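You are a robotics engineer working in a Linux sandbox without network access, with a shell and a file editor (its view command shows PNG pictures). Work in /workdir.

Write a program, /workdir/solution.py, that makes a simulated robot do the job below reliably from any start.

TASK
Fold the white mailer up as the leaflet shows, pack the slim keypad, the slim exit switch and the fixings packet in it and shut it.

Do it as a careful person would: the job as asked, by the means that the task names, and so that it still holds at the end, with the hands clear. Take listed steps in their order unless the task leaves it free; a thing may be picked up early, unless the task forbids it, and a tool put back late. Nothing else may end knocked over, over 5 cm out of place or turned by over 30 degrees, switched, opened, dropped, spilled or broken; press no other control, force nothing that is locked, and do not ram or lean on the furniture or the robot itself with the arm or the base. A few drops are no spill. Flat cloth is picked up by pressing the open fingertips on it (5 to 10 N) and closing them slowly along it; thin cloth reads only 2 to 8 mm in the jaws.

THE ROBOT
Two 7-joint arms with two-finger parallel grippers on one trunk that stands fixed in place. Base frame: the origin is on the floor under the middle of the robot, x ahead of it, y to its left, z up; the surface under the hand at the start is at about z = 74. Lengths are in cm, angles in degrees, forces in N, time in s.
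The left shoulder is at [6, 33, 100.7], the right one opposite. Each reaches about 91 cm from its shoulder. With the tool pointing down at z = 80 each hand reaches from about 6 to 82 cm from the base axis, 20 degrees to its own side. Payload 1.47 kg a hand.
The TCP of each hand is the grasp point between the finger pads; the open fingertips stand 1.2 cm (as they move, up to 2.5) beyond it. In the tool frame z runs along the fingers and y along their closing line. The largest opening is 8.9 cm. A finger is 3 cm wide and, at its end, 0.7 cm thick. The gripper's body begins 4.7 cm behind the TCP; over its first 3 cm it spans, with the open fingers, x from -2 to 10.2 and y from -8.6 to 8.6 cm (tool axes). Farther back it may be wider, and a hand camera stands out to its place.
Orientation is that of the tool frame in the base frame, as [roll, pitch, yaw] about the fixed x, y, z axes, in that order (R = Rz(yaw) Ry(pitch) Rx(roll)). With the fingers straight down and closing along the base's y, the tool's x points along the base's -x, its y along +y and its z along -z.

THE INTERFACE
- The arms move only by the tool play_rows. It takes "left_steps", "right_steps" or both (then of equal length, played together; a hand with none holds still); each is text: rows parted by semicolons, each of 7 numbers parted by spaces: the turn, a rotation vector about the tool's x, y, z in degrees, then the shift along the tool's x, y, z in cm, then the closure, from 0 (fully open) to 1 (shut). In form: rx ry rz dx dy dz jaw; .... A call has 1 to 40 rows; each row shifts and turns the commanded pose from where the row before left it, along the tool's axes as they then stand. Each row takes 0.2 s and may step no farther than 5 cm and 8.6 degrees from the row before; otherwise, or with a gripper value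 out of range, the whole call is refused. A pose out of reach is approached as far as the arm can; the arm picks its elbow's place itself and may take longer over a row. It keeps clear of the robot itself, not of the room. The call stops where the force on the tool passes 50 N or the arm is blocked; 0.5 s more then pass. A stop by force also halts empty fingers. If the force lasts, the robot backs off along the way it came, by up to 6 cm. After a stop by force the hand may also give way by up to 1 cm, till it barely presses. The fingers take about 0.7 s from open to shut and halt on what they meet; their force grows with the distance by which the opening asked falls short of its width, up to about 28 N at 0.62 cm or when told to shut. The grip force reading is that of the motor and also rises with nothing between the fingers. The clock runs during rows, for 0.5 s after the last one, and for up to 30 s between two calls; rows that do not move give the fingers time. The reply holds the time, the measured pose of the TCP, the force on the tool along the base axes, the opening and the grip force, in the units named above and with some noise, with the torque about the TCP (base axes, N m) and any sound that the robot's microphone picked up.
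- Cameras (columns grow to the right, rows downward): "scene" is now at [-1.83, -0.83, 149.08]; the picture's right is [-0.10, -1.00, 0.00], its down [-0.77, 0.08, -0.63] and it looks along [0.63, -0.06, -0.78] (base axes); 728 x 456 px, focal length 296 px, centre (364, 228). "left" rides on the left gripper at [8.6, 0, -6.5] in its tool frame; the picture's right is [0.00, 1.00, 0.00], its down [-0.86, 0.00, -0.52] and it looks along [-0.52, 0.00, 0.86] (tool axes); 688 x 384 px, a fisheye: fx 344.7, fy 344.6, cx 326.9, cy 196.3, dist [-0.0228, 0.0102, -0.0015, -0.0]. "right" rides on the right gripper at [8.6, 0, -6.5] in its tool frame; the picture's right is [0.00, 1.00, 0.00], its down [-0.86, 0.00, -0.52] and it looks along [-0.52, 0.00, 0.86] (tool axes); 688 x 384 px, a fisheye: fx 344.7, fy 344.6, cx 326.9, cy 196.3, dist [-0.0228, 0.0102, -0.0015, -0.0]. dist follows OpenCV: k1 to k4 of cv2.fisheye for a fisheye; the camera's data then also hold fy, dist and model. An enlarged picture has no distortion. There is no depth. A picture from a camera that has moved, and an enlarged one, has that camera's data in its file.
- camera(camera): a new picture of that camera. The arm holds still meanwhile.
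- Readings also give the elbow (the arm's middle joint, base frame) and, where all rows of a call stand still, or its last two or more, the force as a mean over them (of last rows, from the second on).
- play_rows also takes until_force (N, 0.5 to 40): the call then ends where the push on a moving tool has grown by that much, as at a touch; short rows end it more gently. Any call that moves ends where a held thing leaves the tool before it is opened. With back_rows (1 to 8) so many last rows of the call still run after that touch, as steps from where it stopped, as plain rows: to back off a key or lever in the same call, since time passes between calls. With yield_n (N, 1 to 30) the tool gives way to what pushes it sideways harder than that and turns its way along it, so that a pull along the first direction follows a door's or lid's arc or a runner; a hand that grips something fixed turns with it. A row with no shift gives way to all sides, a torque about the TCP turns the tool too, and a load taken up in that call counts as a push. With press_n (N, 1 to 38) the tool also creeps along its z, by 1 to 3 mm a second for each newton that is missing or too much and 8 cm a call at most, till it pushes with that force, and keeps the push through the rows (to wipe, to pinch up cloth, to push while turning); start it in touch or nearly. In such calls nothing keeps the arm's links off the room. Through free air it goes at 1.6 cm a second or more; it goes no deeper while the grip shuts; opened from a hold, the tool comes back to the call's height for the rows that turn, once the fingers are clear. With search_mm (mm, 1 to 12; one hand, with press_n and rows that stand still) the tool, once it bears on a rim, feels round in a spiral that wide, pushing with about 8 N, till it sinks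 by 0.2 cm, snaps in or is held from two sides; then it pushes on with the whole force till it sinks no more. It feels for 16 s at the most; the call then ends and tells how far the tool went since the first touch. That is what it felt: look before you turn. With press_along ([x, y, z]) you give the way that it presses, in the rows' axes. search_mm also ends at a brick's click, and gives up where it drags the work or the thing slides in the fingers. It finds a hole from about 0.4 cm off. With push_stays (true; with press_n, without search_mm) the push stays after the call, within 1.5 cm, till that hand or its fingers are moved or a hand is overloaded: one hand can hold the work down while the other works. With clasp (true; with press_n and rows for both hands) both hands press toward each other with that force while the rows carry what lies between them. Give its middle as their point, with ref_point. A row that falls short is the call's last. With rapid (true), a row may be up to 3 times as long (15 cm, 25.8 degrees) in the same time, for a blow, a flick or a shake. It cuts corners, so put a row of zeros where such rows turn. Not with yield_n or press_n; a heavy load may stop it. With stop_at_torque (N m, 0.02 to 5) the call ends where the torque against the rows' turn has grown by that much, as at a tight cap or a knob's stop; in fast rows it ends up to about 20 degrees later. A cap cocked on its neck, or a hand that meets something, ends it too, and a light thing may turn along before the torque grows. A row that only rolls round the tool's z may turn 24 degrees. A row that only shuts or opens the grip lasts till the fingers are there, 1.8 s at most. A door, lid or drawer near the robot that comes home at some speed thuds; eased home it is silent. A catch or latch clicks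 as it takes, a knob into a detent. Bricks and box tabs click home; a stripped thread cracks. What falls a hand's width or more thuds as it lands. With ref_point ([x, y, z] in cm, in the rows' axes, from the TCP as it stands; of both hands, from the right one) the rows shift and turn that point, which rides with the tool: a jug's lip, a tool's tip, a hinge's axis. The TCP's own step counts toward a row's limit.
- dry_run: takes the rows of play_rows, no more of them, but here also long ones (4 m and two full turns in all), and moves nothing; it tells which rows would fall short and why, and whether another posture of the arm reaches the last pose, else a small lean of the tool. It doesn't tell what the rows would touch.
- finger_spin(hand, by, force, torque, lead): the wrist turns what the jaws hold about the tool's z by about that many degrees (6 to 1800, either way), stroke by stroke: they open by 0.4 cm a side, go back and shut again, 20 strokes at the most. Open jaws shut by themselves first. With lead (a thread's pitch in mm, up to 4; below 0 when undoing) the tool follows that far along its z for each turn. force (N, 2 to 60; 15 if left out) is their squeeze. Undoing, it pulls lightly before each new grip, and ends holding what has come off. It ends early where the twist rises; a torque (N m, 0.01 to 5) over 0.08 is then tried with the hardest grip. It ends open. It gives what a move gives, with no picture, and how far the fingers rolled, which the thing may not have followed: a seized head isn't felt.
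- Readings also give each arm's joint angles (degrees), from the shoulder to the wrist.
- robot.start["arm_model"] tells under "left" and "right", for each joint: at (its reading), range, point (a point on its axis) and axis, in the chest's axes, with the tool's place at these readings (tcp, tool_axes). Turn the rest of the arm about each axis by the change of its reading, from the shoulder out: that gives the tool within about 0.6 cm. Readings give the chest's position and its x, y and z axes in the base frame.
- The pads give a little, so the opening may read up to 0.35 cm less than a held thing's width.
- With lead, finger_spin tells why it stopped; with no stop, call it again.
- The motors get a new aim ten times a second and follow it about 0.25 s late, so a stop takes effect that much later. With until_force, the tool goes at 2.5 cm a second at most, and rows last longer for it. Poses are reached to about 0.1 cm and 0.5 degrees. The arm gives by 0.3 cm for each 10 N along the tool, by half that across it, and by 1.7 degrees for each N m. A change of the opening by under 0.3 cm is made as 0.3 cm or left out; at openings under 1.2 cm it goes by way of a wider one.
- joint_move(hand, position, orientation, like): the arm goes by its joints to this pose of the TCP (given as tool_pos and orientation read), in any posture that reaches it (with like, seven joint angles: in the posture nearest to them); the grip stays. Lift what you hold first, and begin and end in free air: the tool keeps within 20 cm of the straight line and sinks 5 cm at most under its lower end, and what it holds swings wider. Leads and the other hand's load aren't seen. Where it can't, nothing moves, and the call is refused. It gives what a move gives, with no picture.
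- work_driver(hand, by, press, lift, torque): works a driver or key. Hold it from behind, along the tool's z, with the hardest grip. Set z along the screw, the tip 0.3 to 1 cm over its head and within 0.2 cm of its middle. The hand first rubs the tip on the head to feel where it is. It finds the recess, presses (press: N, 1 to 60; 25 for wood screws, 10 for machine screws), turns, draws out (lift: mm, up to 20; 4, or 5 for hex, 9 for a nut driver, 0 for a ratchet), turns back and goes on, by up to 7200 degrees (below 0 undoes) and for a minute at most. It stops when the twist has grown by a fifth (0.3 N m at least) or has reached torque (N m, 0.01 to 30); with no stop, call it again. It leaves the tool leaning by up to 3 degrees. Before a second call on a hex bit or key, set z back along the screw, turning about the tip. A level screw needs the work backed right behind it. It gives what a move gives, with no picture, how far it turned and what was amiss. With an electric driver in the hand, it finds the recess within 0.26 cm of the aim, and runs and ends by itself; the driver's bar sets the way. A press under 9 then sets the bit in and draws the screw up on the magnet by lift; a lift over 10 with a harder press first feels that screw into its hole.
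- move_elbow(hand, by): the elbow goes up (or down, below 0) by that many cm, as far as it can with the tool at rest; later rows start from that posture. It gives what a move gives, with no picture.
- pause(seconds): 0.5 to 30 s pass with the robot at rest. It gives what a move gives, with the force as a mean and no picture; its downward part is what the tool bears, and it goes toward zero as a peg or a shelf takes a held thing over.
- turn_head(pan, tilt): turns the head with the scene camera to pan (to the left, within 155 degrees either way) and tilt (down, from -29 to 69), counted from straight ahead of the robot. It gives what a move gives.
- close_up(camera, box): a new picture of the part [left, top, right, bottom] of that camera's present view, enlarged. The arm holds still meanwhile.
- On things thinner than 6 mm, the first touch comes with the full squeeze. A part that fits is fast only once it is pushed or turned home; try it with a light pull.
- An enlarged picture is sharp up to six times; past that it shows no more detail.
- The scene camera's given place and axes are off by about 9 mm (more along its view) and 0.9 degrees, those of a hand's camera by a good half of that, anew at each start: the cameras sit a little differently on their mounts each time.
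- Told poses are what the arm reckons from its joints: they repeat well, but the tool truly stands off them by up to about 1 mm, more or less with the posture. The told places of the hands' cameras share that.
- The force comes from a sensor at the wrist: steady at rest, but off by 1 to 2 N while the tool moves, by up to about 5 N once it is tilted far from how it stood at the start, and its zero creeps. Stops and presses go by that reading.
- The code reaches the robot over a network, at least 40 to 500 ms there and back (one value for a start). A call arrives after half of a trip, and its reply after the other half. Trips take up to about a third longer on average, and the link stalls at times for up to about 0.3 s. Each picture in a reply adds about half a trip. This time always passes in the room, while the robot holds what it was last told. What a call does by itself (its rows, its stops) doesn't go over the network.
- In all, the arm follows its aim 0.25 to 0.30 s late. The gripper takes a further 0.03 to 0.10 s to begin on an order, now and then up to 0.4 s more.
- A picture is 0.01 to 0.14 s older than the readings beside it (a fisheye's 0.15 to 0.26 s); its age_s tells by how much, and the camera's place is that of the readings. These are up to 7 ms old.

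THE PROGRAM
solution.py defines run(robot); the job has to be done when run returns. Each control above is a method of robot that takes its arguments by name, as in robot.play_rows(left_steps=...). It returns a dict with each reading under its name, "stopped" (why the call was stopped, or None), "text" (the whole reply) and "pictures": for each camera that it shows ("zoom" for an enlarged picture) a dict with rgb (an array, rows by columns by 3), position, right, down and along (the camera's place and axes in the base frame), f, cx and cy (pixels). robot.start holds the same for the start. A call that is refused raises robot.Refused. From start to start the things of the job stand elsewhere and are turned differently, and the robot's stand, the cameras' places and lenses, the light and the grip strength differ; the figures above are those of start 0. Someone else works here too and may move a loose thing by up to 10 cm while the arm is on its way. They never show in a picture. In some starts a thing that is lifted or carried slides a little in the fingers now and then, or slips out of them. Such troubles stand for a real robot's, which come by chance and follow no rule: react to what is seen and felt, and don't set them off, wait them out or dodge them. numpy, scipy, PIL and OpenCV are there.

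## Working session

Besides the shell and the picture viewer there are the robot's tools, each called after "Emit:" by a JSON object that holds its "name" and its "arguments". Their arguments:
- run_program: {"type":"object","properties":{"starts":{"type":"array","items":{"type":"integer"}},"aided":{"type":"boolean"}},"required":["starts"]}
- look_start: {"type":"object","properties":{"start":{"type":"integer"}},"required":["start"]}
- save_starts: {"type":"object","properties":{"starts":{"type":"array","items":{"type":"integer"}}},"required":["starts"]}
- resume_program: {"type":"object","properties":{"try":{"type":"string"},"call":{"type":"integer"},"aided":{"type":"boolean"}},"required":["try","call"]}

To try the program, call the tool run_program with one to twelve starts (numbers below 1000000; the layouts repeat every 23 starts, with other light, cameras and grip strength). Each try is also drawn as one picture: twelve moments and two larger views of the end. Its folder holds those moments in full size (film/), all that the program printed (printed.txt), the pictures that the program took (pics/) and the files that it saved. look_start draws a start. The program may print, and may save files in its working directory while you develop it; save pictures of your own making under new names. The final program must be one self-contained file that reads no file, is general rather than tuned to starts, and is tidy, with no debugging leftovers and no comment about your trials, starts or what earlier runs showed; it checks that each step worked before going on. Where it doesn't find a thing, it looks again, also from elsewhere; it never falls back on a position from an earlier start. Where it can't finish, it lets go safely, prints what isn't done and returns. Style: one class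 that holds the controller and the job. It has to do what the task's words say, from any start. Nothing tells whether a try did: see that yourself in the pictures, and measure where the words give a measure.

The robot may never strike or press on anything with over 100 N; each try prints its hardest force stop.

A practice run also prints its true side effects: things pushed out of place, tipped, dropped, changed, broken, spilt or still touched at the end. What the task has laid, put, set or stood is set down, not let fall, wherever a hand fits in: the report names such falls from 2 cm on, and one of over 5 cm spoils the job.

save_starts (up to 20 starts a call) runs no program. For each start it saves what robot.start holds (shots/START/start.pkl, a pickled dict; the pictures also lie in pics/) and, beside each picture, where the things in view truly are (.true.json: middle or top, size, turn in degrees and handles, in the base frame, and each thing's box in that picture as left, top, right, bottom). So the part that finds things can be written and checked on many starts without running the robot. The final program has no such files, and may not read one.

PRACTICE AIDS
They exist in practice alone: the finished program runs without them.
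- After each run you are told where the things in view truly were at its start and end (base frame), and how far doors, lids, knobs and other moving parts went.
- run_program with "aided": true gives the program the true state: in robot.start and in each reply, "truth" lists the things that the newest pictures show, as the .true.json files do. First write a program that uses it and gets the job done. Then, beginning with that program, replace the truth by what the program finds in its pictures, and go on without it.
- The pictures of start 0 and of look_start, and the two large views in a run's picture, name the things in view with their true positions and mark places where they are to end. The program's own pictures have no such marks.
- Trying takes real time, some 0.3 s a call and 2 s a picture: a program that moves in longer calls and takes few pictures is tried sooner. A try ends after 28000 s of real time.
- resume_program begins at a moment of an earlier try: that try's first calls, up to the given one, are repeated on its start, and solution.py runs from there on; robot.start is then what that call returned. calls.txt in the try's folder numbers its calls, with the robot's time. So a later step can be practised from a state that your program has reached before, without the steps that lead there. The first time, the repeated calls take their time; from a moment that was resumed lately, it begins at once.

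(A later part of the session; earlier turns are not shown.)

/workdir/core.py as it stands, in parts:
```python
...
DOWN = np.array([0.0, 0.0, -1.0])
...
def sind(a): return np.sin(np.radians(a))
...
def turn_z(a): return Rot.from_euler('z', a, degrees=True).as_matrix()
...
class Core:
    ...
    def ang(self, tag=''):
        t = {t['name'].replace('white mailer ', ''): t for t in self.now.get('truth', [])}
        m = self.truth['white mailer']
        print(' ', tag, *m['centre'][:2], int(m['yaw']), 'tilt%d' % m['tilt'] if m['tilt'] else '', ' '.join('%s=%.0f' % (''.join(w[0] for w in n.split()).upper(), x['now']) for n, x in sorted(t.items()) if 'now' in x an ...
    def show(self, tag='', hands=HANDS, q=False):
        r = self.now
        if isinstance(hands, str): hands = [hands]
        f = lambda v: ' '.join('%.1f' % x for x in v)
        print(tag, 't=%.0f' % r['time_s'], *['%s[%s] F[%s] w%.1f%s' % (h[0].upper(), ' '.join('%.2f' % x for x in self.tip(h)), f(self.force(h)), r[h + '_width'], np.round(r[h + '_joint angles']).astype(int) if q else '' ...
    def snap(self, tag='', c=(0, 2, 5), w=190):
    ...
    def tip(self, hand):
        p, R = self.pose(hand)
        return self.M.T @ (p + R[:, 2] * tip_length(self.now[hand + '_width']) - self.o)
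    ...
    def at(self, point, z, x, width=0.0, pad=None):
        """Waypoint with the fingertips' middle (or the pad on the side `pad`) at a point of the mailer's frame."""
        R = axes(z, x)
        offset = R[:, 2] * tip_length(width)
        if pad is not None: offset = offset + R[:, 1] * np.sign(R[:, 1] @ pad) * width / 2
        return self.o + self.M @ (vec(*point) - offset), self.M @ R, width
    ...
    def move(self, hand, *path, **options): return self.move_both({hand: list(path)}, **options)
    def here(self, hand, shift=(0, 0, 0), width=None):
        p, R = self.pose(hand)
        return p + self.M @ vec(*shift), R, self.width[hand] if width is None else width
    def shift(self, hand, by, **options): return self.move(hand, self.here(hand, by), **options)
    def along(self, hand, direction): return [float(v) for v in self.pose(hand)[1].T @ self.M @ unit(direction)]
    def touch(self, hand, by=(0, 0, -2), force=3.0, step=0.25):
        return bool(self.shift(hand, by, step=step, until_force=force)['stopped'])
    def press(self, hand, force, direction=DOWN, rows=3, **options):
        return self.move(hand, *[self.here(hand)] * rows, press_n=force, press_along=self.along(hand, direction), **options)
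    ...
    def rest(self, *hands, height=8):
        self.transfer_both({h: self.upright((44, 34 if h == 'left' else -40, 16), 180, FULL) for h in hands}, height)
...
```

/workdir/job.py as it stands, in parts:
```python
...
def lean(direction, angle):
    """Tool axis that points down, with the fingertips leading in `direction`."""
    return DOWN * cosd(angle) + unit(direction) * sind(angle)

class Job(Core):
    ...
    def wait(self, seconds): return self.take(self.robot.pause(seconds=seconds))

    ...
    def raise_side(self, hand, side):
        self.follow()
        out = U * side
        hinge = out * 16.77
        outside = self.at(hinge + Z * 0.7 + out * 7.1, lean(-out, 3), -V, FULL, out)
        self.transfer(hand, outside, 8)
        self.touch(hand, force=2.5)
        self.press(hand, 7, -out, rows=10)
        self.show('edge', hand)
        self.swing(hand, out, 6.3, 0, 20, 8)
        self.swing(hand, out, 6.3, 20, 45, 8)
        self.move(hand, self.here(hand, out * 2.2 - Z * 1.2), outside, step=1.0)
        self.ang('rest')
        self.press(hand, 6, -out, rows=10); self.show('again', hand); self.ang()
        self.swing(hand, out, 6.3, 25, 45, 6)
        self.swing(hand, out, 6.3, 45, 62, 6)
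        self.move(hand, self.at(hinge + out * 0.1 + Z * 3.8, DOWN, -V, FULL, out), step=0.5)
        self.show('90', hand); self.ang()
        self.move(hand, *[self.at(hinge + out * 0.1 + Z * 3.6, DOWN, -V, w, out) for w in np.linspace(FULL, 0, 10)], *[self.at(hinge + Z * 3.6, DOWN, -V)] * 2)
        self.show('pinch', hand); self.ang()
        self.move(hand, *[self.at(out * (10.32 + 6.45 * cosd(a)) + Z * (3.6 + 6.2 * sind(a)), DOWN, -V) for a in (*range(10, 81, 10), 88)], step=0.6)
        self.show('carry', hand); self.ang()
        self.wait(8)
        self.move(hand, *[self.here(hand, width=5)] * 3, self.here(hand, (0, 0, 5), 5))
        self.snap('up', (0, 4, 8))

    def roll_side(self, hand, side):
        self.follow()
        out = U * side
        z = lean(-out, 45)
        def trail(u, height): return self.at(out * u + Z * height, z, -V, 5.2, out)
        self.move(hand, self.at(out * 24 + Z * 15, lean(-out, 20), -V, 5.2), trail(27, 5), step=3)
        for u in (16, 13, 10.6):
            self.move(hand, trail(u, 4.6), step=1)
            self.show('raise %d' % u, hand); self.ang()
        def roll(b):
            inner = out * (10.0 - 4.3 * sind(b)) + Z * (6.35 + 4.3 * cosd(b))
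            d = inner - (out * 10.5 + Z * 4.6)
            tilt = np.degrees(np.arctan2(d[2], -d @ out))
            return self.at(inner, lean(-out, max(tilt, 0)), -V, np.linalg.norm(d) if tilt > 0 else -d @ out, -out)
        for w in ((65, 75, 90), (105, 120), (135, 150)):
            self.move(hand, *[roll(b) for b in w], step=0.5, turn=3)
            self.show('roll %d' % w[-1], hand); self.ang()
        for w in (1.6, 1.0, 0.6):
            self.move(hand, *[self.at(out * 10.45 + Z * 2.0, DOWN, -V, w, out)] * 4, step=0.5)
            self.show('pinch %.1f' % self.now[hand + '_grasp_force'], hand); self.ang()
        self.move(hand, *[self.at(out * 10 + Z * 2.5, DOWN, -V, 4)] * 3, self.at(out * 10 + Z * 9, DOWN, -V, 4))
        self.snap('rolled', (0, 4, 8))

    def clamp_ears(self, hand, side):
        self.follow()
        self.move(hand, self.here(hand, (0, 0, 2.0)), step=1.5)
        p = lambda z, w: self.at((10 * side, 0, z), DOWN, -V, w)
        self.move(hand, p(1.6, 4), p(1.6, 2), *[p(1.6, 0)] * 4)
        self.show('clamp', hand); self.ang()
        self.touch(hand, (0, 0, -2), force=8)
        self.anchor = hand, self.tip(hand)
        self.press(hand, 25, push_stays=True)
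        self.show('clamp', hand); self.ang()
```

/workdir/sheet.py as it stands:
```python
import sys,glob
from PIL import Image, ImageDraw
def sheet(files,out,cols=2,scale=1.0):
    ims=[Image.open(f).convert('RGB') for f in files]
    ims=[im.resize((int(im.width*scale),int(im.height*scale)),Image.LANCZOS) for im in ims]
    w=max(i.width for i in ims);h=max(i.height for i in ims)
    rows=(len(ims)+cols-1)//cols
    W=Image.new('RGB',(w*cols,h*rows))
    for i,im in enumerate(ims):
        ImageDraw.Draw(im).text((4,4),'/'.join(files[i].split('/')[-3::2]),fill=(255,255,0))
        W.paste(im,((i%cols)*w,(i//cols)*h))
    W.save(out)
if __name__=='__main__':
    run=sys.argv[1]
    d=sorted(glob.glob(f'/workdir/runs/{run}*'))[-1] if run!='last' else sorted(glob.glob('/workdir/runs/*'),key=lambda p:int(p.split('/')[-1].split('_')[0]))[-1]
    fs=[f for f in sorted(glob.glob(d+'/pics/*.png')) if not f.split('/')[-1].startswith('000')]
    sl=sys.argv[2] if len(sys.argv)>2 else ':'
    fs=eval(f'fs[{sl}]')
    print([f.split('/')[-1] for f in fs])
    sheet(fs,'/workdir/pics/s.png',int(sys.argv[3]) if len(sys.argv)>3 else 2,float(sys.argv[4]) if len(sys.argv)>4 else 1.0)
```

Emit:
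{"name": "resume_program", "arguments": {"try": "026_start0", "call": 71, "aided": true}}

```text
start 0: the program ran to its end; ended at 380 s after 46 calls; force stops 0; side effects: mb box is still touched; mb box left front ear is still touched; mb box left back ear is still touched; mb box right inner is still touched; mb box left side is still touched; picture: runs/027_start0/film.png
truly, at the start (base frame, cm): white mailer middle [54.0, -1.3, 74.1], turned -93.0 degrees; slim keypad middle [58.5, 37.0, 74.8], turned 156.0 degrees; white mailer inside top [54.4, -1.4, 74.3], turned -93.0 degrees; slim exit switch middle [47.3, -33.1, 74.8], turned -26.0 degrees; fixings packet middle [67.3, -23.6, 74.8], turned -59.0 degrees; white mailer right inner wall middle [52.8, -21.4, 74.1], turned to 0.0 degrees (shut 90.0, open 0.0); white mailer right wall top middle [53.0, -18.1, 74.1], turned to 0.0 degrees (shut 90.0, open 0.0); white mailer right outer wall middle [53.2, -14.7, 74.1], turned to 0.0 degrees (shut 90.0, open 0.0); white mailer right front ear middle [44.2, -13.5, 74.1], turned to -0.0 degrees (shut 90.0, open 0.0); white mailer right back ear middle [62.3, -14.6, 74.1], turned to 0.0 degrees (shut 90.0, open 0.0); white mailer front wall middle [44.8, -0.8, 74.1], turned to 0.0 degrees (shut 90.0, open 0.0); white mailer right lid wing middle [71.6, -13.9, 74.1], turned to 0.0 degrees (shut 90.0, open 0.0); white mailer left front ear middle [45.7, 11.9, 74.1], turned to -0.0 degrees (shut 90.0, open 0.0); white mailer back wall middle [63.2, -1.9, 74.1], turned to -0.0 degrees (shut 90.0, open 0.0); white mailer left outer wall middle [54.8, 12.0, 74.1], turned to 0.0 degrees (shut 90.0, open 0.0); white mailer left wall top middle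 [55.0, 15.4, 74.1], turned to 0.0 degrees (shut 90.0, open 0.0)
truly, at the end (base frame, cm): white mailer middle [46.1, -7.8, 74.2], turned -93.0 degrees; slim keypad middle [58.5, 37.0, 74.8], turned 156.0 degrees; white mailer inside top [46.5, -7.8, 74.4], turned -93.0 degrees; slim exit switch middle [50.1, -46.0, 74.8], turned 90.0 degrees; fixings packet middle [67.4, -23.9, 74.8], turned -60.0 degrees; white mailer right inner wall middle [45.6, -17.7, 80.8], turned to 42.8 degrees (shut 90.0, open 0.0); white mailer left back ear middle [50.1, 2.0, 77.2], turned to 90.6 degrees (shut 90.0, open 0.0); white mailer left front ear middle [43.2, 2.3, 77.1], turned to 90.8 degrees (shut 90.0, open 0.0); white mailer left outer wall middle [46.7, 5.6, 74.2], turned to 0.4 degrees (shut 90.0, open 0.0); white mailer right wall top middle [45.4, -20.8, 79.9], turned to 64.4 degrees (shut 90.0, open 0.0); white mailer right lid wing middle [52.0, -19.5, 86.5], turned to 0.0 degrees (shut 90.0, open 0.0); white mailer right outer wall middle [45.5, -19.6, 77.0], turned to 61.2 degrees (shut 90.0, open 0.0); white mailer right back ear middle [49.1, -18.1, 77.3], turned to 86.6 degrees (shut 90.0, open 0.0); white mailer left wall top middle [46.9, 9.0, 74.2], turned to 0.1 degrees (shut 90.0, open 0.0); white mailer right front ear middle [42.2, -17.7, 77.2], turned to 87.6 degrees (shut 90.0, open 0.0); white mailer left inner wall middle [47.1, 12.3, 74.2], turned to 0.2 degrees (shut 90.0, open 0.0)
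truly, parts that move: white mailer right inner wall turns from 90 (shut) to 0 (open) degrees: 0 at the start, -4.6 to 67.3 on the way, 42.8 at the end; white mailer right wall top turns from 90 (shut) to 0 (open) degrees: 0 at the start, 0 to 99.3 on the way, 64.4 at the end; white mailer right outer wall turns from 90 (shut) to 0 (open) degrees: 0 at the start, 0 to 90.4 on the way, 61.2 at the end; white mailer right front ear turns from 90 (shut) to 0 (open) degrees: -0 at the start, -0 to 142.4 on the way, 87.6 at the end; white mailer right back ear turns from 90 (shut) to 0 (open) degrees: 0 at the start, -1.2 to 141.8 on the way, 86.6 at the end; white mailer front wall turns from 90 (shut) to 0 (open) degrees: 0 at the start, 0 to 89.8 on the way, 89.8 at the end; white mailer right lid wing turns from 90 (shut) to 0 (open) degrees: 0 at the start, 0 to 0.1 on the way, 0 at the end; white mailer left front ear turns from 90 (shut) to 0 (open) degrees: -0 at the start, -0 to 142.5 on the way, 90.8 at the end
E=84 RBE=84
  off 46.0 -6.8 -92  BW=74 FW=76 LBE=83 LFE=84 RBE=82 RFE=84
edge t=311 R[18.33 0.07 0.22] F[7.2 -0.4 0.8] w8.9
  rest 46.1 -6.8 -92  BW=74 FW=76 LBE=83 LFE=84 RBE=82 RFE=84 RIW=6 RWT=7
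again t=321 R[18.13 -0.03 0.86] F[5.4 -1.4 1.5] w8.9
   46.1 -6.8 -92  BW=74 FW=76 LBE=83 LFE=84 RBE=82 RFE=84 RIW=7 RWT=7
90 t=329 R[12.29 -0.01 3.85] F[1.7 -0.3 1.2] w8.9
   46.1 -6.8 -92  BW=74 FW=76 LBE=83 LFE=84 RBE=84 RFE=85 RIW=27 ROW=6 RWT=56
pinch t=332 R[16.50 -0.09 3.52] F[-3.0 -0.5 0.7] w0.3
   46.1 -6.8 -92  BW=74 FW=76 LBE=83 LFE=84 RBE=70 RFE=68 RIW=24 ROW=6 RWT=59
carry t=337 R[10.71 0.02 9.72] F[1.7 -0.1 -1.5] w0.3
   46.2 -6.9 -92 tilt2 BW=74 FW=75 LBE=83 LFE=84 RBE=87 RFE=87 RIW=-4 ROW=82 RWT=10
  up 46.2 -6.9 -92  BW=74 FW=75 LBE=83 LFE=84 RBE=84 RFE=84 RIW=4 RWT=28
   STOP stopped in row 2 (left hand): the held thing left the tool; the commanded pose is now the measured one
clamp t=353 L[-9.99 0.03 1.66] F[-0.1 1.6 2.0] w0.3
   46.1 -7.1 -92  BW=74 FW=75 LBE=90 LFE=90 RBE=84 RFE=84 RIW=4 RWT=28
clamp t=355 L[-9.90 0.07 0.74] F[-1.8 -1.3 7.5] w0.3
   46.1 -7.1 -92  BW=83 FW=85 LBE=91 LFE=91 RIW=4 RWT=28 TF=-4
raise 16 t=362 R[14.23 -0.00 6.35] F[1.2 -0.7 0.7] w5.2
   46.1 -7.1 -92  BW=88 LBE=91 LFE=91 RBE=87 RFE=88 RIW=6 ROW=68 RWT=34
raise 13 t=363 R[11.16 -0.04 6.53] F[1.3 -0.8 0.5] w5.2
   46.1 -7.1 -92  BW=88 LBE=91 LFE=91 RBE=89 RFE=89 RIW=6 ROW=87 RWT=35
raise 10 t=365 R[8.77 0.08 6.43] F[1.2 -0.5 1.7] w5.3
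   46.1 -7.1 -92  BW=88 LBE=91 LFE=91 RBE=90 RFE=90 RIW=12 ROW=90 RWT=50
roll 90 t=367 R[8.13 -0.01 5.57] F[0.1 -0.2 2.4] w5.1
   46.1 -7.1 -92  BW=88 LBE=91 LFE=91 RBE=90 RFE=90 RIW=18 ROW=90 RWT=74
roll 120 t=370 R[8.35 -0.00 4.20] F[0.2 0.5 3.0] w4.1
   46.1 -7.1 -92  BW=88 LBE=91 LFE=91 RBE=90 RFE=90 RIW=22 ROW=90 RWT=99
   STOP stopped in row 4 (right hand): the held thing left the tool; the commanded pose is now the measured one
roll 150 t=372 R[9.08 -0.03 2.61] F[-1.6 0.3 2.9] w2.7
   46.1 -7.1 -92  BW=88 LBE=91 LFE=91 RBE=90 RFE=90 RIW=54 ROW=90 RWT=99
pinch 20.6 t=374 R[9.38 -0.06 2.53] F[-0.8 -4.3 14.2] w2.2
   46.1 -7.1 -92  BW=88 LBE=91 LFE=91 RBE=90 RFE=90 RIW=63 ROW=89 RWT=98
pinch 26.0 t=376 R[9.40 -0.03 2.53] F[-6.6 -6.8 23.2] w2.2
   46.2 -7.1 -92  BW=88 LBE=91 LFE=91 RBE=90 RFE=90 RIW=66 ROW=89 RWT=96
pinch 25.6 t=377 R[9.44 -0.02 2.53] F[-15.0 -6.7 31.1] w2.1
   46.2 -7.1 -92  BW=88 LBE=91 LFE=91 RBE=90 RFE=90 RIW=67 ROW=89 RWT=95
  rolled 46.1 -7.8 -93  BW=88 FW=90 LBE=91 LFE=91 RBE=87 RFE=88 RIW=43 ROW=61 RWT=64
```

```bash
cd /workdir; python3 - <<'EOF'
s=open('job.py').read()
a=s.index("        for w in ((65, 75, 90), (105, 120), (135, 150)):"); b=s.index("    def clamp_ears")
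s=s[:a]+'''        self.move(hand, *[roll(b) for b in (65, 75, 90, 105, 120)], step=0.5, turn=3)
        self.show('roll', hand); self.ang()
        def pinch(width, height): return self.at(out * 10.48 + Z * height, DOWN, -V, width, out)
        for z in (2.5, 0.7):
            self.move(hand, pinch(4.2, z), step=0.4)
            self.show('down', hand); self.ang()
        for w in (3.0, 2.2, 1.6, 1.0, 0.3):
            self.move(hand, *[pinch(w, 0.7) if w > 0.9 else self.at(out * 9.98 + Z * 0.7, DOWN, -V, w)] * 4, step=0.3)
            self.show('pinch %.1f' % self.now[hand + '_grasp_force'], hand); self.ang()
        self.move(hand, *[self.at(out * 10 + Z * 1.0, DOWN, -V, 4)] * 3, self.at(out * 10 + Z * 9, DOWN, -V, 4))
        self.snap('rolled', (0, 4, 8))

'''+s[b:]
s=s.replace("""        for u in (16, 13, 10.6):
            self.move(hand, trail(u, 4.6), step=1)
            self.show('raise %d' % u, hand); self.ang()
""","""        self.move(hand, trail(18, 4.6), step=2)
        self.move(hand, trail(10.6, 4.6), step=1)
""")
s=s.replace("Z * (3.6 + 6.2 * sind(a)), DOWN, -V) for a in (*range(10, 81, 10), 88)]","Z * (3.6 + 5.9 * sind(a)), DOWN, -V) for a in range(10, 81, 10)]")
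s=s.replace("self.press(hand, 25, push_stays=True)\n        self.show('clamp'","self.press(hand, 25, rows=10, push_stays=True)\n        self.show('clamp'")
open('job.py','w').write(s)
EOF
tail -46 runs/027_start0/calls.txt | awk '{printf "%s:%s ", $1,$2} END {print ""}'
cat > solution.py <<'EOF'
import sys; sys.path.insert(0,'/workdir')
from job import *
def run(robot):
    j=Job(robot)
    j.M=turn_z(-92.3)
    j.anchor='left',j.tip('left')
    j.wait(2)
    j.roll_side('right',1)
EOF
```

```text
72:253.7 73:255.6 74:257.6 75:260.6 76:264.2 77:270.6 78:279.4 79:281.4 80:282.9 81:285.3 82:291.1 83:299.9 84:302.1 85:303.5 86:306.1 87:307.8 88:310.6 89:313.2 90:316.5 91:318.5 92:321.3 93:323.9 94:326.5 95:328.9 96:332.1 97:336.6 98:345.4 99:347.6 100:347.9 101:348.3 102:349.8 103:352.6 104:354.0 105:355.4 106:358.8 107:361.8 108:363.4 109:364.8 110:367.4 111:369.9 112:372.0 113:373.8 114:375.6 115:377.4 116:379.2 117:379.5 
```

Emit:
{"name": "resume_program", "arguments": {"try": "027_start0", "call": 105, "aided": true}}

```text
start 0: the program ran to its end; ended at 385 s after 15 calls; force stops 0; side effects: mb box is still touched; mb box left front ear is still touched; mb box left back ear is still touched; mb box left side is still touched; picture: runs/028_start0/film.png
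truly, at the start (base frame, cm): white mailer middle [54.0, -1.3, 74.1], turned -93.0 degrees; slim keypad middle [58.5, 37.0, 74.8], turned 156.0 degrees; white mailer inside top [54.4, -1.4, 74.3], turned -93.0 degrees; slim exit switch middle [47.3, -33.1, 74.8], turned -26.0 degrees; fixings packet middle [67.3, -23.6, 74.8], turned -59.0 degrees; white mailer right inner wall middle [52.8, -21.4, 74.1], turned to 0.0 degrees (shut 90.0, open 0.0); white mailer right wall top middle [53.0, -18.1, 74.1], turned to 0.0 degrees (shut 90.0, open 0.0); white mailer right outer wall middle [53.2, -14.7, 74.1], turned to 0.0 degrees (shut 90.0, open 0.0); white mailer right front ear middle [44.2, -13.5, 74.1], turned to -0.0 degrees (shut 90.0, open 0.0); white mailer right back ear middle [62.3, -14.6, 74.1], turned to 0.0 degrees (shut 90.0, open 0.0); white mailer front wall middle [44.8, -0.8, 74.1], turned to 0.0 degrees (shut 90.0, open 0.0); white mailer right lid wing middle [71.6, -13.9, 74.1], turned to 0.0 degrees (shut 90.0, open 0.0); white mailer left front ear middle [45.7, 11.9, 74.1], turned to -0.0 degrees (shut 90.0, open 0.0); white mailer back wall middle [63.2, -1.9, 74.1], turned to -0.0 degrees (shut 90.0, open 0.0); white mailer left outer wall middle [54.8, 12.0, 74.1], turned to 0.0 degrees (shut 90.0, open 0.0); white mailer left wall top middle [55.0, 15.4, 74.1], turned to 0.0 degrees (shut 90.0, open 0.0)
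truly, at the end (base frame, cm): white mailer middle [46.2, -7.2, 74.2], turned -92.0 degrees; slim keypad middle [58.5, 37.0, 74.8], turned 156.0 degrees; white mailer inside top [46.6, -7.3, 74.3], turned -92.0 degrees; slim exit switch middle [50.1, -46.0, 74.8], turned 90.0 degrees; white mailer left back ear middle [50.1, 2.5, 77.2], turned to 91.4 degrees (shut 90.0, open 0.0); white mailer left front ear middle [43.1, 2.8, 77.1], turned to 91.5 degrees (shut 90.0, open 0.0); white mailer left outer wall middle [46.7, 6.1, 74.1], turned to 0.0 degrees (shut 90.0, open 0.0); white mailer right wall top middle [45.8, -17.3, 80.3], turned to 78.6 degrees (shut 90.0, open 0.0); white mailer right lid wing middle [52.2, -18.9, 86.4], turned to 0.0 degrees (shut 90.0, open 0.0); white mailer left wall top middle [46.8, 9.5, 74.2], turned to 0.1 degrees (shut 90.0, open 0.0); white mailer right inner wall middle [45.8, -16.9, 77.4], turned to 100.6 degrees (shut 90.0, open 0.0); white mailer right outer wall middle [45.8, -17.6, 77.2], turned to 89.6 degrees (shut 90.0, open 0.0); white mailer right back ear middle [49.3, -17.4, 77.2], turned to 89.5 degrees (shut 90.0, open 0.0); white mailer right front ear middle [42.4, -17.1, 77.1], turned to 89.6 degrees (shut 90.0, open 0.0); white mailer left inner wall middle [46.9, 12.9, 74.2], turned to 0.2 degrees (shut 90.0, open 0.0); white mailer back wall middle [52.4, -7.5, 77.2], turned to 88.1 degrees (shut 90.0, open 0.0)
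truly, parts that move: white mailer right inner wall turns from 90 (shut) to 0 (open) degrees: 0 at the start, -4.6 to 108.6 on the way, 100.6 at the end; white mailer right wall top turns from 90 (shut) to 0 (open) degrees: 0 at the start, 0 to 99.1 on the way, 78.6 at the end; white mailer right outer wall turns from 90 (shut) to 0 (open) degrees: 0 at the start, 0 to 90.4 on the way, 89.6 at the end; white mailer right front ear turns from 90 (shut) to 0 (open) degrees: -0 at the start, -0 to 142.4 on the way, 89.6 at the end; white mailer right back ear turns from 90 (shut) to 0 (open) degrees: 0 at the start, -1.2 to 141.8 on the way, 89.5 at the end; white mailer front wall turns from 90 (shut) to 0 (open) degrees: 0 at the start, 0 to 89.8 on the way, 89.8 at the end; white mailer right lid wing turns from 90 (shut) to 0 (open) degrees: 0 at the start, 0 to 0.1 on the way, 0 at the end; white mailer left front ear turns from 90 (shut) to 0 (open) degrees: -0 at the start, -0 to 91.5 on the way, 91.5 at the end
roll t=370 R[8.31 -0.04 4.29] F[-1.1 -0.0 2.5] w4.2
   46.1 -7.1 -92  FW=90 LBE=91 LFE=91 RBE=90 RFE=90 RIW=20 ROW=90 RWT=99
down t=371 R[8.37 0.05 2.45] F[-2.0 1.1 1.8] w4.2
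   46.1 -7.1 -92  BW=88 LBE=91 LFE=91 RBE=90 RFE=90 RIW=40 ROW=90 RWT=99
down t=373 R[8.40 -0.01 0.71] F[-2.3 0.6 0.8] w4.2
   46.1 -7.1 -92  BW=88 FW=90 LBE=91 LFE=91 RBE=90 RFE=90 RIW=48 ROW=90 RWT=99
   STOP stopped in row 5 (right hand): the held thing left the tool; the commanded pose is now the measured one
pinch 0.6 t=375 R[8.98 -0.02 0.62] F[-2.1 -1.1 1.0] w3.0
   46.2 -7.1 -92  BW=88 FW=90 LBE=91 LFE=92 RBE=90 RFE=90 RIW=61 ROW=90 RWT=99
pinch 8.7 t=377 R[9.28 0.02 0.72] F[-2.6 0.2 0.5] w2.4
   46.2 -7.2 -92  BW=88 FW=90 LBE=92 LFE=92 RBE=90 RFE=90 RIW=78 ROW=89 RWT=87
pinch 3.3 t=378 R[9.78 0.01 0.73] F[-0.7 0.4 3.3] w1.7
   46.2 -7.2 -92  FW=90 LBE=91 LFE=92 RBE=90 RFE=90 RIW=100 ROW=89 RWT=73
pinch 8.5 t=380 R[10.10 0.02 0.73] F[1.5 -0.1 3.7] w0.9
   46.2 -7.2 -92  BW=88 LBE=91 LFE=92 RBE=90 RFE=90 RIW=109 ROW=90 RWT=72
pinch 8.4 t=382 R[10.10 0.01 0.72] F[3.9 -1.4 7.2] w0.9
   46.2 -7.2 -92  BW=88 LBE=91 LFE=92 RBE=90 RFE=90 RIW=107 ROW=90 RWT=73
  rolled 46.2 -7.2 -92  BW=88 LBE=91 LFE=92 RBE=90 RFE=90 RIW=101 ROW=90 RWT=79
```

```bash
cd /workdir; python3 sheet.py 028 -1: 1 1.3; tail -15 runs/028_start0/calls.txt | awk '{printf "%s:%s ", $1,$2} END {print ""}'; grep -il "click" runs/*/printed.txt
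```

```text
['157_zoom.png']
106:358.2 107:360.8 108:362.6 109:365.0 110:369.5 111:371.3 112:373.1 113:374.9 114:376.7 115:378.5 116:380.1 117:381.7 118:383.5 119:383.9 120:384.3 
```

View /workdir/pics/s.png

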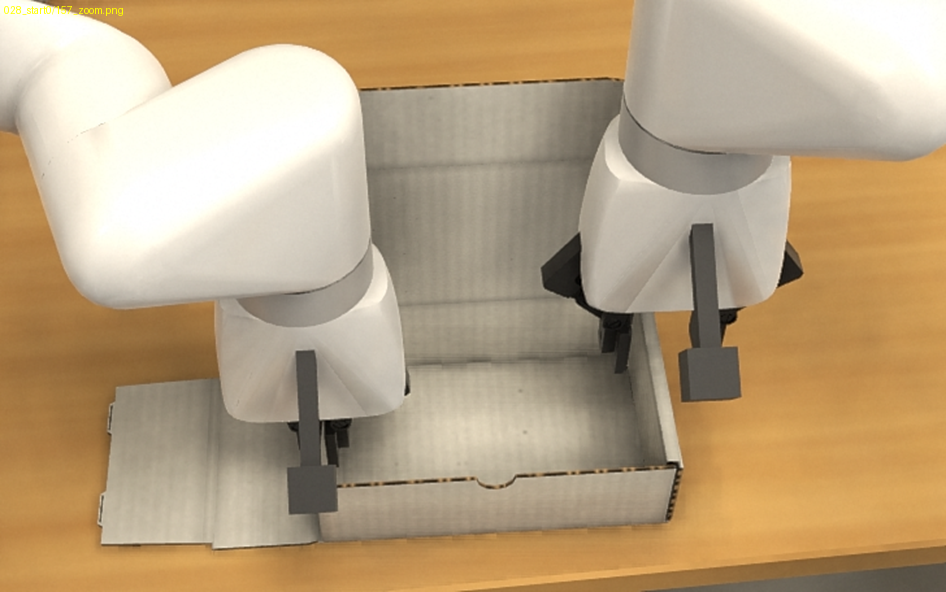

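```bash
cd /workdir; python3 - <<'EOF'
s=open('job.py').read()
s+='''
    def seat(self, hand, side):
        self.move(hand, self.at((10 * side, 0, 9), DOWN, -V), self.at((10 * side, 0, 7.2), DOWN, -V))
        self.touch(hand, force=4)
        self.show('top', hand); self.ang()
        for f in (12, 25):
            r = self.press(hand, f, rows=6)
            self.show('seat', hand); self.ang()
        print(r['text'][:300], [k for k in r if not k.startswith(('left', 'right'))])
        self.shift(hand, (0, 0, 2)); self.ang()
    def hold_wall(self, hand, side):
        p = lambda z, w: self.at((10 * side, 0, z), DOWN, -V, w)
        self.move(hand, p(8.5, 4), p(3, 4), p(0.9, 4), step=2)
        self.move(hand, p(0.9, 2), *[p(0.9, 0.3)] * 3)
        self.touch(hand)
        self.anchor = hand, self.tip(hand)
        self.press(hand, 28, push_stays=True)
        self.show('held', hand)
'''
open('job.py','w').write(s)
EOF
cat > solution.py <<'EOF'
import sys; sys.path.insert(0,'/workdir')
from job import *
def run(robot):
    j=Job(robot)
    j.M=turn_z(-92.3)
    j.seat('right',1)
    j.hold_wall('right',1)
    j.move('left',*[j.here('left',(0,0,0.5),4)]*3,j.at((-10,0,9),DOWN,-V,4)); j.ang('free')
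    j.raise_side('left',-1)
    j.roll_side('left',-1)
    j.seat('left',-1)
    j.move('right',*[j.here('right',(0,0,0.5),4)]*3,j.at((10,0,9),DOWN,-V,4))
    j.rest('left','right',height=12)
    j.snap('box',(0,4,8))
EOF
```

```text
(no output)
```

Emit:
{"name": "resume_program", "arguments": {"try": "028_start0", "call": 118, "aided": true}}

```text
start 0: the program ran to its end; ended at 488 s after 48 calls; force stops 0; side effects: none; picture: runs/029_start0/film.png
truly, at the start (base frame, cm): white mailer middle [54.0, -1.3, 74.1], turned -93.0 degrees; slim keypad middle [58.5, 37.0, 74.8], turned 156.0 degrees; white mailer inside top [54.4, -1.4, 74.3], turned -93.0 degrees; slim exit switch middle [47.3, -33.1, 74.8], turned -26.0 degrees; fixings packet middle [67.3, -23.6, 74.8], turned -59.0 degrees; white mailer right inner wall middle [52.8, -21.4, 74.1], turned to 0.0 degrees (shut 90.0, open 0.0); white mailer right wall top middle [53.0, -18.1, 74.1], turned to 0.0 degrees (shut 90.0, open 0.0); white mailer right outer wall middle [53.2, -14.7, 74.1], turned to 0.0 degrees (shut 90.0, open 0.0); white mailer right front ear middle [44.2, -13.5, 74.1], turned to -0.0 degrees (shut 90.0, open 0.0); white mailer right back ear middle [62.3, -14.6, 74.1], turned to 0.0 degrees (shut 90.0, open 0.0); white mailer front wall middle [44.8, -0.8, 74.1], turned to 0.0 degrees (shut 90.0, open 0.0); white mailer right lid wing middle [71.6, -13.9, 74.1], turned to 0.0 degrees (shut 90.0, open 0.0); white mailer left front ear middle [45.7, 11.9, 74.1], turned to -0.0 degrees (shut 90.0, open 0.0); white mailer back wall middle [63.2, -1.9, 74.1], turned to -0.0 degrees (shut 90.0, open 0.0); white mailer left outer wall middle [54.8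, 12.0, 74.1], turned to 0.0 degrees (shut 90.0, open 0.0); white mailer left wall top middle [55.0, 15.4, 74.1], turned to 0.0 degrees (shut 90.0, open 0.0)
truly, at the end (base frame, cm): white mailer middle [46.4, -6.6, 74.1], turned -92.0 degrees; slim keypad middle [58.5, 37.0, 74.8], turned 156.0 degrees; white mailer inside top [46.8, -6.6, 74.3], turned -92.0 degrees; slim exit switch middle [50.1, -46.0, 74.8], turned 90.0 degrees; fixings packet middle [67.4, -23.9, 74.8], turned -60.0 degrees; white mailer right lid wing middle [52.4, -18.4, 86.4], turned to 0.0 degrees (shut 90.0, open 0.0); white mailer right wall top middle [46.0, -16.6, 80.3], turned to 90.4 degrees (shut 90.0, open 0.0); white mailer right outer wall middle [46.0, -17.0, 77.2], turned to 89.5 degrees (shut 90.0, open 0.0); white mailer right front ear middle [42.6, -16.5, 77.1], turned to 89.5 degrees (shut 90.0, open 0.0); white mailer right inner wall middle [46.0, -16.3, 77.2], turned to 89.0 degrees (shut 90.0, open 0.0); white mailer right back ear middle [49.5, -16.8, 77.2], turned to 89.5 degrees (shut 90.0, open 0.0); white mailer left wall top middle [47.0, 7.5, 79.3], turned to 28.5 degrees (shut 90.0, open 0.0); white mailer left inner wall middle [46.9, 4.8, 80.6], turned to 80.2 degrees (shut 90.0, open 0.0); white mailer left lid wing middle [53.4, 4.5, 86.4], turned to 0.0 degrees (shut 90.0, open 0.0); white mailer left outer wall middle [47.0, 5.6, 76.6], turned to 51.6 degrees (shut 90.0, open 0.0); white mailer left front ear middle [43.4, 3.7, 77.1], turned to 86.3 degrees (shut 90.0, open 0.0)
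truly, parts that move: white mailer right inner wall turns from 90 (shut) to 0 (open) degrees: 0 at the start, 0 to 108.6 on the way, 89 at the end; white mailer right wall top turns from 90 (shut) to 0 (open) degrees: 0 at the start, 0 to 99.1 on the way, 90.4 at the end; white mailer right outer wall turns from 90 (shut) to 0 (open) degrees: 0 at the start, 0 to 90.4 on the way, 89.5 at the end; white mailer right front ear turns from 90 (shut) to 0 (open) degrees: -0 at the start, -0 to 90.1 on the way, 89.5 at the end; white mailer right back ear turns from 90 (shut) to 0 (open) degrees: 0 at the start, 0 to 90.1 on the way, 89.5 at the end; white mailer front wall turns from 90 (shut) to 0 (open) degrees: 0 at the start, 0 to 89.8 on the way, 89 at the end; white mailer right lid wing turns from 90 (shut) to 0 (open) degrees: 0 at the start, 0 to 0.1 on the way, 0 at the end; white mailer left front ear turns from 90 (shut) to 0 (open) degrees: -0 at the start, -0 to 122.2 on the way, 86.3 at the end
roll t=456 L[-8.32 0.03 4.33] F[-0.5 1.2 0.3] w4.4
   46.4 -7.2 -92  LBE=90 LFE=90 LIW=110 LOW=89 LWT=14 RBE=90 RFE=90 RIW=89 ROW=90 RWT=92
   STOP stopped in row 3 (left hand): the held thing left the tool; the commanded pose is now the measured one
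down t=459 L[-8.37 0.00 2.53] F[-1.2 1.2 0.7] w4.1
   46.4 -7.2 -92  LBE=90 LFE=90 LIW=127 LOW=90 LWT=13 RBE=90 RFE=90 RIW=89 ROW=90 RWT=92
down t=461 L[-8.35 0.00 0.71] F[-0.4 1.0 0.4] w4.2
   46.4 -7.2 -92  BW=88 LBE=90 LFE=90 LIW=129 LOW=89 LWT=11 RBE=90 RFE=90 RIW=89 ROW=90 RWT=92
   STOP stopped in row 6 (left hand): the held thing left the tool; the commanded pose is now the measured one
pinch 3.0 t=464 L[-8.92 -0.06 0.56] F[1.1 1.7 -0.8] w3.1
   46.4 -7.1 -92  BW=88 LBE=90 LFE=90 LIW=139 LOW=90 LWT=14 RBE=90 RFE=90 RIW=89 ROW=90 RWT=92
pinch 6.7 t=466 L[-9.34 -0.03 0.58] F[2.4 0.4 -1.0] w2.4
   46.4 -7.0 -92  BW=88 LBE=90 LFE=90 LIW=133 LOW=90 LWT=29 RBE=90 RFE=90 RIW=89 ROW=90 RWT=92
pinch 6.6 t=468 L[-9.71 0.05 0.76] F[2.1 1.2 -3.8] w1.8
   46.4 -7.0 -92 tilt1 BW=88 LBE=90 LFE=90 LIW=128 LOW=90 LWT=42 RBE=90 RFE=90 RIW=89 ROW=90 RWT=92
pinch 6.7 t=469 L[-10.01 0.01 0.70] F[-0.8 1.5 -2.9] w1.1
   46.4 -7.0 -92 tilt1 LBE=90 LFE=90 LIW=123 LOW=90 LWT=54 RBE=90 RFE=90 RIW=89 ROW=90 RWT=92
pinch 23.2 t=471 L[-10.14 0.02 0.62] F[-2.8 1.8 -3.6] w0.9
   46.4 -7.0 -92  LBE=90 LFE=90 LIW=122 LOW=90 LWT=58 RBE=90 RFE=90 RIW=89 ROW=90 RWT=92
  rolled 46.5 -7.0 -92  LBE=86 LFE=86 LIW=80 LOW=52 LWT=28 RBE=90 RFE=90 RIW=89 ROW=90 RWT=92
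top t=476 L[-9.95 -0.06 6.46] F[-0.9 0.7 -0.2] w0.0
   46.5 -7.0 -92  LBE=85 LFE=86 LIW=91 LOW=50 LWT=30 RBE=90 RFE=90 RIW=89 ROW=90 RWT=92
seat t=478 L[-9.88 -0.05 6.38] F[-4.0 -2.7 12.8] w0.0
   46.5 -7.0 -92  LBE=91 LFE=89 LIW=91 LOW=51 LWT=30 RBE=90 RFE=90 RIW=89 ROW=90 RWT=92
seat t=480 L[-9.77 -0.07 6.35] F[-7.3 -6.2 24.7] w0.0
   46.5 -7.0 -92  LBE=98 LFE=97 LIW=91 LOW=52 LWT=30 RBE=90 RFE=90 RIW=89 ROW=90 RWT=92
time_s: 480.4
left_tool_pos: [46.79, 2.67, 82.77]
left_orientation: [-179.7, -0.2, 177.8]
left_contact_force: [-5.9, 7.5, 24.7]
left_mean force: [-5.77, 7.9, 23.69]
left_moment: [0.0, 0.22, 0.07]
left_width: 0.0
left_grasp_force: 21.9
left_joint angles: [154.1, -45.0, -108.5, 114.8, -50.4, 59.8, -11 ['stopped', 'text', 'time_s', 'chest position', 'chest axes', 'head pan, tilt', 'truth', 'pictures']
   46.5 -7.0 -92  LBE=85 LFE=86 LIW=85 LOW=51 LWT=29 RBE=90 RFE=90 RIW=89 ROW=90 RWT=92
  box 46.4 -6.6 -92  LFE=86 LIW=80 LOW=52 LWT=28 RBE=90 RFE=90 RIW=89 ROW=90 RWT=90
```

```bash
cd /workdir; python3 - <<'EOF'
s=open('job.py').read()
a=s.index("        self.move(hand, *[roll(b) for b in (65, 75, 90, 105, 120)]"); b=s.index("    def clamp_ears")
s=s[:a]+'''        self.move(hand, *[roll(b) for b in (65, 75, 90, 105, 120)], step=0.5, turn=3)
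        def pinch(width, height): return self.at(out * 10.48 + Z * height, DOWN, -V, width, out)
        self.move(hand, pinch(4.2, 0.7), step=0.4)
        self.move(hand, *[pinch(w, 0.7) for w in np.linspace(4.2, 1.3, 11)], *[pinch(1.3, 0.7)] * 2)
        self.show('pinch %.1f' % self.now[hand + '_grasp_force'], hand); self.ang()
        self.move(hand, *[self.at(out * 10.48 + V * t / 16 + Z * (0.7 + 1.6 * t / 32), lean(V, t), -V, 1.3, out) for t in (8, 16, 24, 32)], step=0.5, turn=4)
        self.show('tilted', hand); self.ang()
        self.touch(hand, (0, 0, -1.6), force=6)
        self.show('palm', hand); self.ang()
        self.press(hand, 15, rows=5)
        self.show('15', hand); self.ang()
        for w in (0.9, 0.3):
            self.move(hand, *[self.here(hand, out * 0.15, w)] * 6, press_n=15, press_along=self.along(hand, DOWN))
            self.show('w %.1f' % self.now[hand + '_grasp_force'], hand); self.ang()
        self.press(hand, 25, rows=5)
        self.show('25', hand); self.ang()
        self.move(hand, *[self.here(hand, Z * 0.3, 4)] * 3, self.at(out * 10 + Z * 9, DOWN, -V, 4))
        self.snap('rolled', (0, 4, 8))

'''+s[b:]
open('job.py','w').write(s)
EOF
tail -48 runs/029_start0/calls.txt | awk '{printf "%s:%s%s ", $1,$2,substr($4,1,2)} END {print ""}'; head -16 runs/029_start0/printed.txt | cut -c1-250
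cat > solution.py <<'EOF'
import sys; sys.path.insert(0,'/workdir')
from job import *
def run(robot):
    j=Job(robot)
    j.M=turn_z(-92.2)
    j.anchor='right',j.tip('right')
    j.roll_side('left',-1)
    j.move('right',*[j.here('right',(0,0,0.5),4)]*3,j.at((10,0,9),DOWN,-V,4))
    j.rest('left','right',height=12)
    j.snap('box',(0,4,8))
EOF
```

```text
119:384.7pl 120:386.5pl 121:388.5pl 122:390.6pl 123:391.6pl 124:393.6pl 125:395.4pl 126:396.6pl 127:398.1pl 128:400.1pl 129:402.8pl 130:404.5pl 131:407.3pl 132:409.9pl 133:413.2pl 134:415.2pl 135:418.0pl 136:420.6pl 137:423.2pl 138:425.6pl 139:428.9pl 140:432.9pl 141:441.7pa 142:444.3pl 143:444.6ca 144:445.1cl 145:448.0pl 146:449.8pl 147:452.2pl 148:456.4pl 149:457.7pl 150:459.1pl 151:460.9pl 152:464.2pl 153:466.0pl 154:467.8pl 155:469.4pl 156:471.0pl 157:472.8pl 158:473.1cl 159:474.5pl 160:476.4pl 161:478.4pl 162:480.4pl 163:481.4pl 164:483.4pl 165:487.1pl 166:487.3cl 
   TEXT heard: click, click
top t=386 R[10.00 0.03 6.50] F[-0.8 0.1 1.4] w0.0
   46.2 -7.2 -92  LBE=91 LFE=92 RBE=90 RFE=90 RIW=99 ROW=90 RWT=81
seat t=388 R[9.91 0.01 6.44] F[0.6 -2.7 11.5] w0.0
   46.2 -7.2 -92  LBE=91 LFE=92 RBE=90 RFE=90 RIW=97 ROW=90 RWT=82
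seat t=391 R[9.88 0.02 6.33] F[4.3 -7.1 24.3] w0.0
   46.2 -7.2 -92  LBE=91 LFE=92 RBE=90 RFE=90 RIW=88 ROW=90 RWT=92
time_s: 390.6
left_tool_pos: [46.73, 2.61, 76.71]
left_orientation: [-179.9, 0.4, 178.0]
left_contact_force: [-3.8, 4.5, 25.7]
left_mean force: [-3.02, 4.0, 24.56]
left_still pressing with: 25
left_moment: [0.17, 0.24, 0.03]
left_width: 0.31
left_grasp_force: 24.9
```

Emit:
{"name": "resume_program", "arguments": {"try": "029_start0", "call": 142, "aided": true}}

```text
start 0: the program ran to its end; ended at 484 s after 18 calls; force stops 0; side effects: none; picture: runs/030_start0/film.png
truly, at the start (base frame, cm): white mailer middle [54.0, -1.3, 74.1], turned -93.0 degrees; slim keypad middle [58.5, 37.0, 74.8], turned 156.0 degrees; white mailer inside top [54.4, -1.4, 74.3], turned -93.0 degrees; slim exit switch middle [47.3, -33.1, 74.8], turned -26.0 degrees; fixings packet middle [67.3, -23.6, 74.8], turned -59.0 degrees; white mailer right inner wall middle [52.8, -21.4, 74.1], turned to 0.0 degrees (shut 90.0, open 0.0); white mailer right wall top middle [53.0, -18.1, 74.1], turned to 0.0 degrees (shut 90.0, open 0.0); white mailer right outer wall middle [53.2, -14.7, 74.1], turned to 0.0 degrees (shut 90.0, open 0.0); white mailer right front ear middle [44.2, -13.5, 74.1], turned to -0.0 degrees (shut 90.0, open 0.0); white mailer right back ear middle [62.3, -14.6, 74.1], turned to 0.0 degrees (shut 90.0, open 0.0); white mailer front wall middle [44.8, -0.8, 74.1], turned to 0.0 degrees (shut 90.0, open 0.0); white mailer right lid wing middle [71.6, -13.9, 74.1], turned to 0.0 degrees (shut 90.0, open 0.0); white mailer left front ear middle [45.7, 11.9, 74.1], turned to -0.0 degrees (shut 90.0, open 0.0); white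 mailer back wall middle [63.2, -1.9, 74.1], turned to -0.0 degrees (shut 90.0, open 0.0); white mailer left outer wall middle [54.8, 12.0, 74.1], turned to 0.0 degrees (shut 90.0, open 0.0); white mailer left wall top middle [55.0, 15.4, 74.1], turned to 0.0 degrees (shut 90.0, open 0.0)
truly, at the end (base frame, cm): white mailer middle [46.5, -6.7, 74.1], turned -93.0 degrees; slim keypad middle [58.5, 37.0, 74.8], turned 156.0 degrees; white mailer inside top [46.9, -6.8, 74.3], turned -93.0 degrees; slim exit switch middle [50.1, -46.0, 74.8], turned 90.0 degrees; fixings packet middle [67.4, -23.9, 74.8], turned -60.0 degrees; white mailer right lid wing middle [52.3, -18.6, 86.4], turned to 0.0 degrees (shut 90.0, open 0.0); white mailer right wall top middle [45.9, -16.7, 80.2], turned to 90.5 degrees (shut 90.0, open 0.0); white mailer right outer wall middle [45.9, -17.1, 77.2], turned to 89.5 degrees (shut 90.0, open 0.0); white mailer right inner wall middle [45.9, -16.4, 77.2], turned to 88.9 degrees (shut 90.0, open 0.0); white mailer right back ear middle [49.4, -16.9, 77.2], turned to 89.5 degrees (shut 90.0, open 0.0); white mailer left wall top middle [47.4, 7.4, 79.3], turned to 33.0 degrees (shut 90.0, open 0.0); white mailer left inner wall middle [47.2, 4.6, 80.7], turned to 74.8 degrees (shut 90.0, open 0.0); white mailer left lid wing middle [53.7, 4.3, 86.4], turned to 0.0 degrees (shut 90.0, open 0.0); white mailer left outer wall middle [47.2, 5.5, 76.6], turned to 51.4 degrees (shut 90.0, open 0.0); white mailer left front ear middle [43.7, 3.6, 77.1], turned to 86.2 degrees (shut 90.0, open 0.0); white mailer left back ear middle [50.6, 3.2, 77.2], turned to 85.4 degrees (shut 90.0, open 0.0)
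truly, parts that move: white mailer right inner wall turns from 90 (shut) to 0 (open) degrees: 0 at the start, 0 to 100.9 on the way, 88.9 at the end; white mailer right wall top turns from 90 (shut) to 0 (open) degrees: 0 at the start, 0 to 92.3 on the way, 90.5 at the end; white mailer right outer wall turns from 90 (shut) to 0 (open) degrees: 0 at the start, 0 to 90.4 on the way, 89.5 at the end; white mailer right front ear turns from 90 (shut) to 0 (open) degrees: -0 at the start, -0 to 90.1 on the way, 89.5 at the end; white mailer right back ear turns from 90 (shut) to 0 (open) degrees: 0 at the start, 0 to 90.1 on the way, 89.5 at the end; white mailer front wall turns from 90 (shut) to 0 (open) degrees: 0 at the start, 0 to 89 on the way, 89 at the end; white mailer right lid wing turns from 90 (shut) to 0 (open) degrees: 0 at the start, 0 to 0 on the way, 0 at the end; white mailer left front ear turns from 90 (shut) to 0 (open) degrees: -0 at the start, -0 to 122.2 on the way, 86.2 at the end
pinch 8.0 t=463 L[-9.85 -0.00 0.61] F[-2.2 1.1 -1.0] w1.5
   46.4 -7.1 -92  FW=89 LBE=90 LFE=90 LIW=126 LOW=90 LWT=48 RBE=90 RFE=90 RIW=89 ROW=90 RWT=92
tilted t=465 L[-9.85 1.84 2.18] F[-3.6 -0.9 -1.6] w1.4
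   46.9 -7.1 -94  LBE=90 LFE=90 LIW=124 LOW=90 LWT=50 RBE=90 RFE=90 RIW=89 ROW=90 RWT=92
palm t=467 L[-9.86 1.82 2.11] F[-4.6 -0.9 -0.3] w1.4
   46.9 -7.1 -94  LBE=90 LFE=90 LIW=124 LOW=90 LWT=50 RBE=90 RFE=90 RIW=89 ROW=90 RWT=92
15 t=468 L[-9.82 1.85 2.02] F[-10.1 -5.5 14.8] w1.4
   46.9 -7.1 -94  LBE=90 LFE=90 LIW=118 LOW=90 LWT=56 RBE=90 RFE=90 RIW=89 ROW=90 RWT=92
w 13.6 t=470 L[-10.03 1.90 2.02] F[-9.4 -5.1 15.2] w1.0
   46.9 -7.1 -94  LBE=90 LFE=90 LIW=121 LOW=90 LWT=57 RBE=90 RFE=90 RIW=89 ROW=90 RWT=92
w 14.3 t=472 L[-10.04 1.90 2.02] F[-7.5 -4.6 14.5] w1.0
   46.9 -7.1 -94  LBE=90 LFE=90 LIW=121 LOW=90 LWT=58 RBE=90 RFE=90 RIW=89 ROW=90 RWT=92
25 t=474 L[-10.05 1.90 1.99] F[-10.3 -5.2 23.1] w1.0
   46.9 -7.1 -94  LBE=90 LFE=90 LIW=120 LOW=90 LWT=59 RBE=90 RFE=90 RIW=89 ROW=90 RWT=92
  rolled 46.8 -7.1 -93  LBE=85 LFE=86 LIW=75 LOW=52 LWT=33 RBE=90 RFE=90 RIW=89 ROW=90 RWT=92
  box 46.5 -6.7 -93  LFE=86 LIW=75 LOW=51 LWT=33 RBE=90 RFE=90 RIW=89 ROW=90 RWT=90
```

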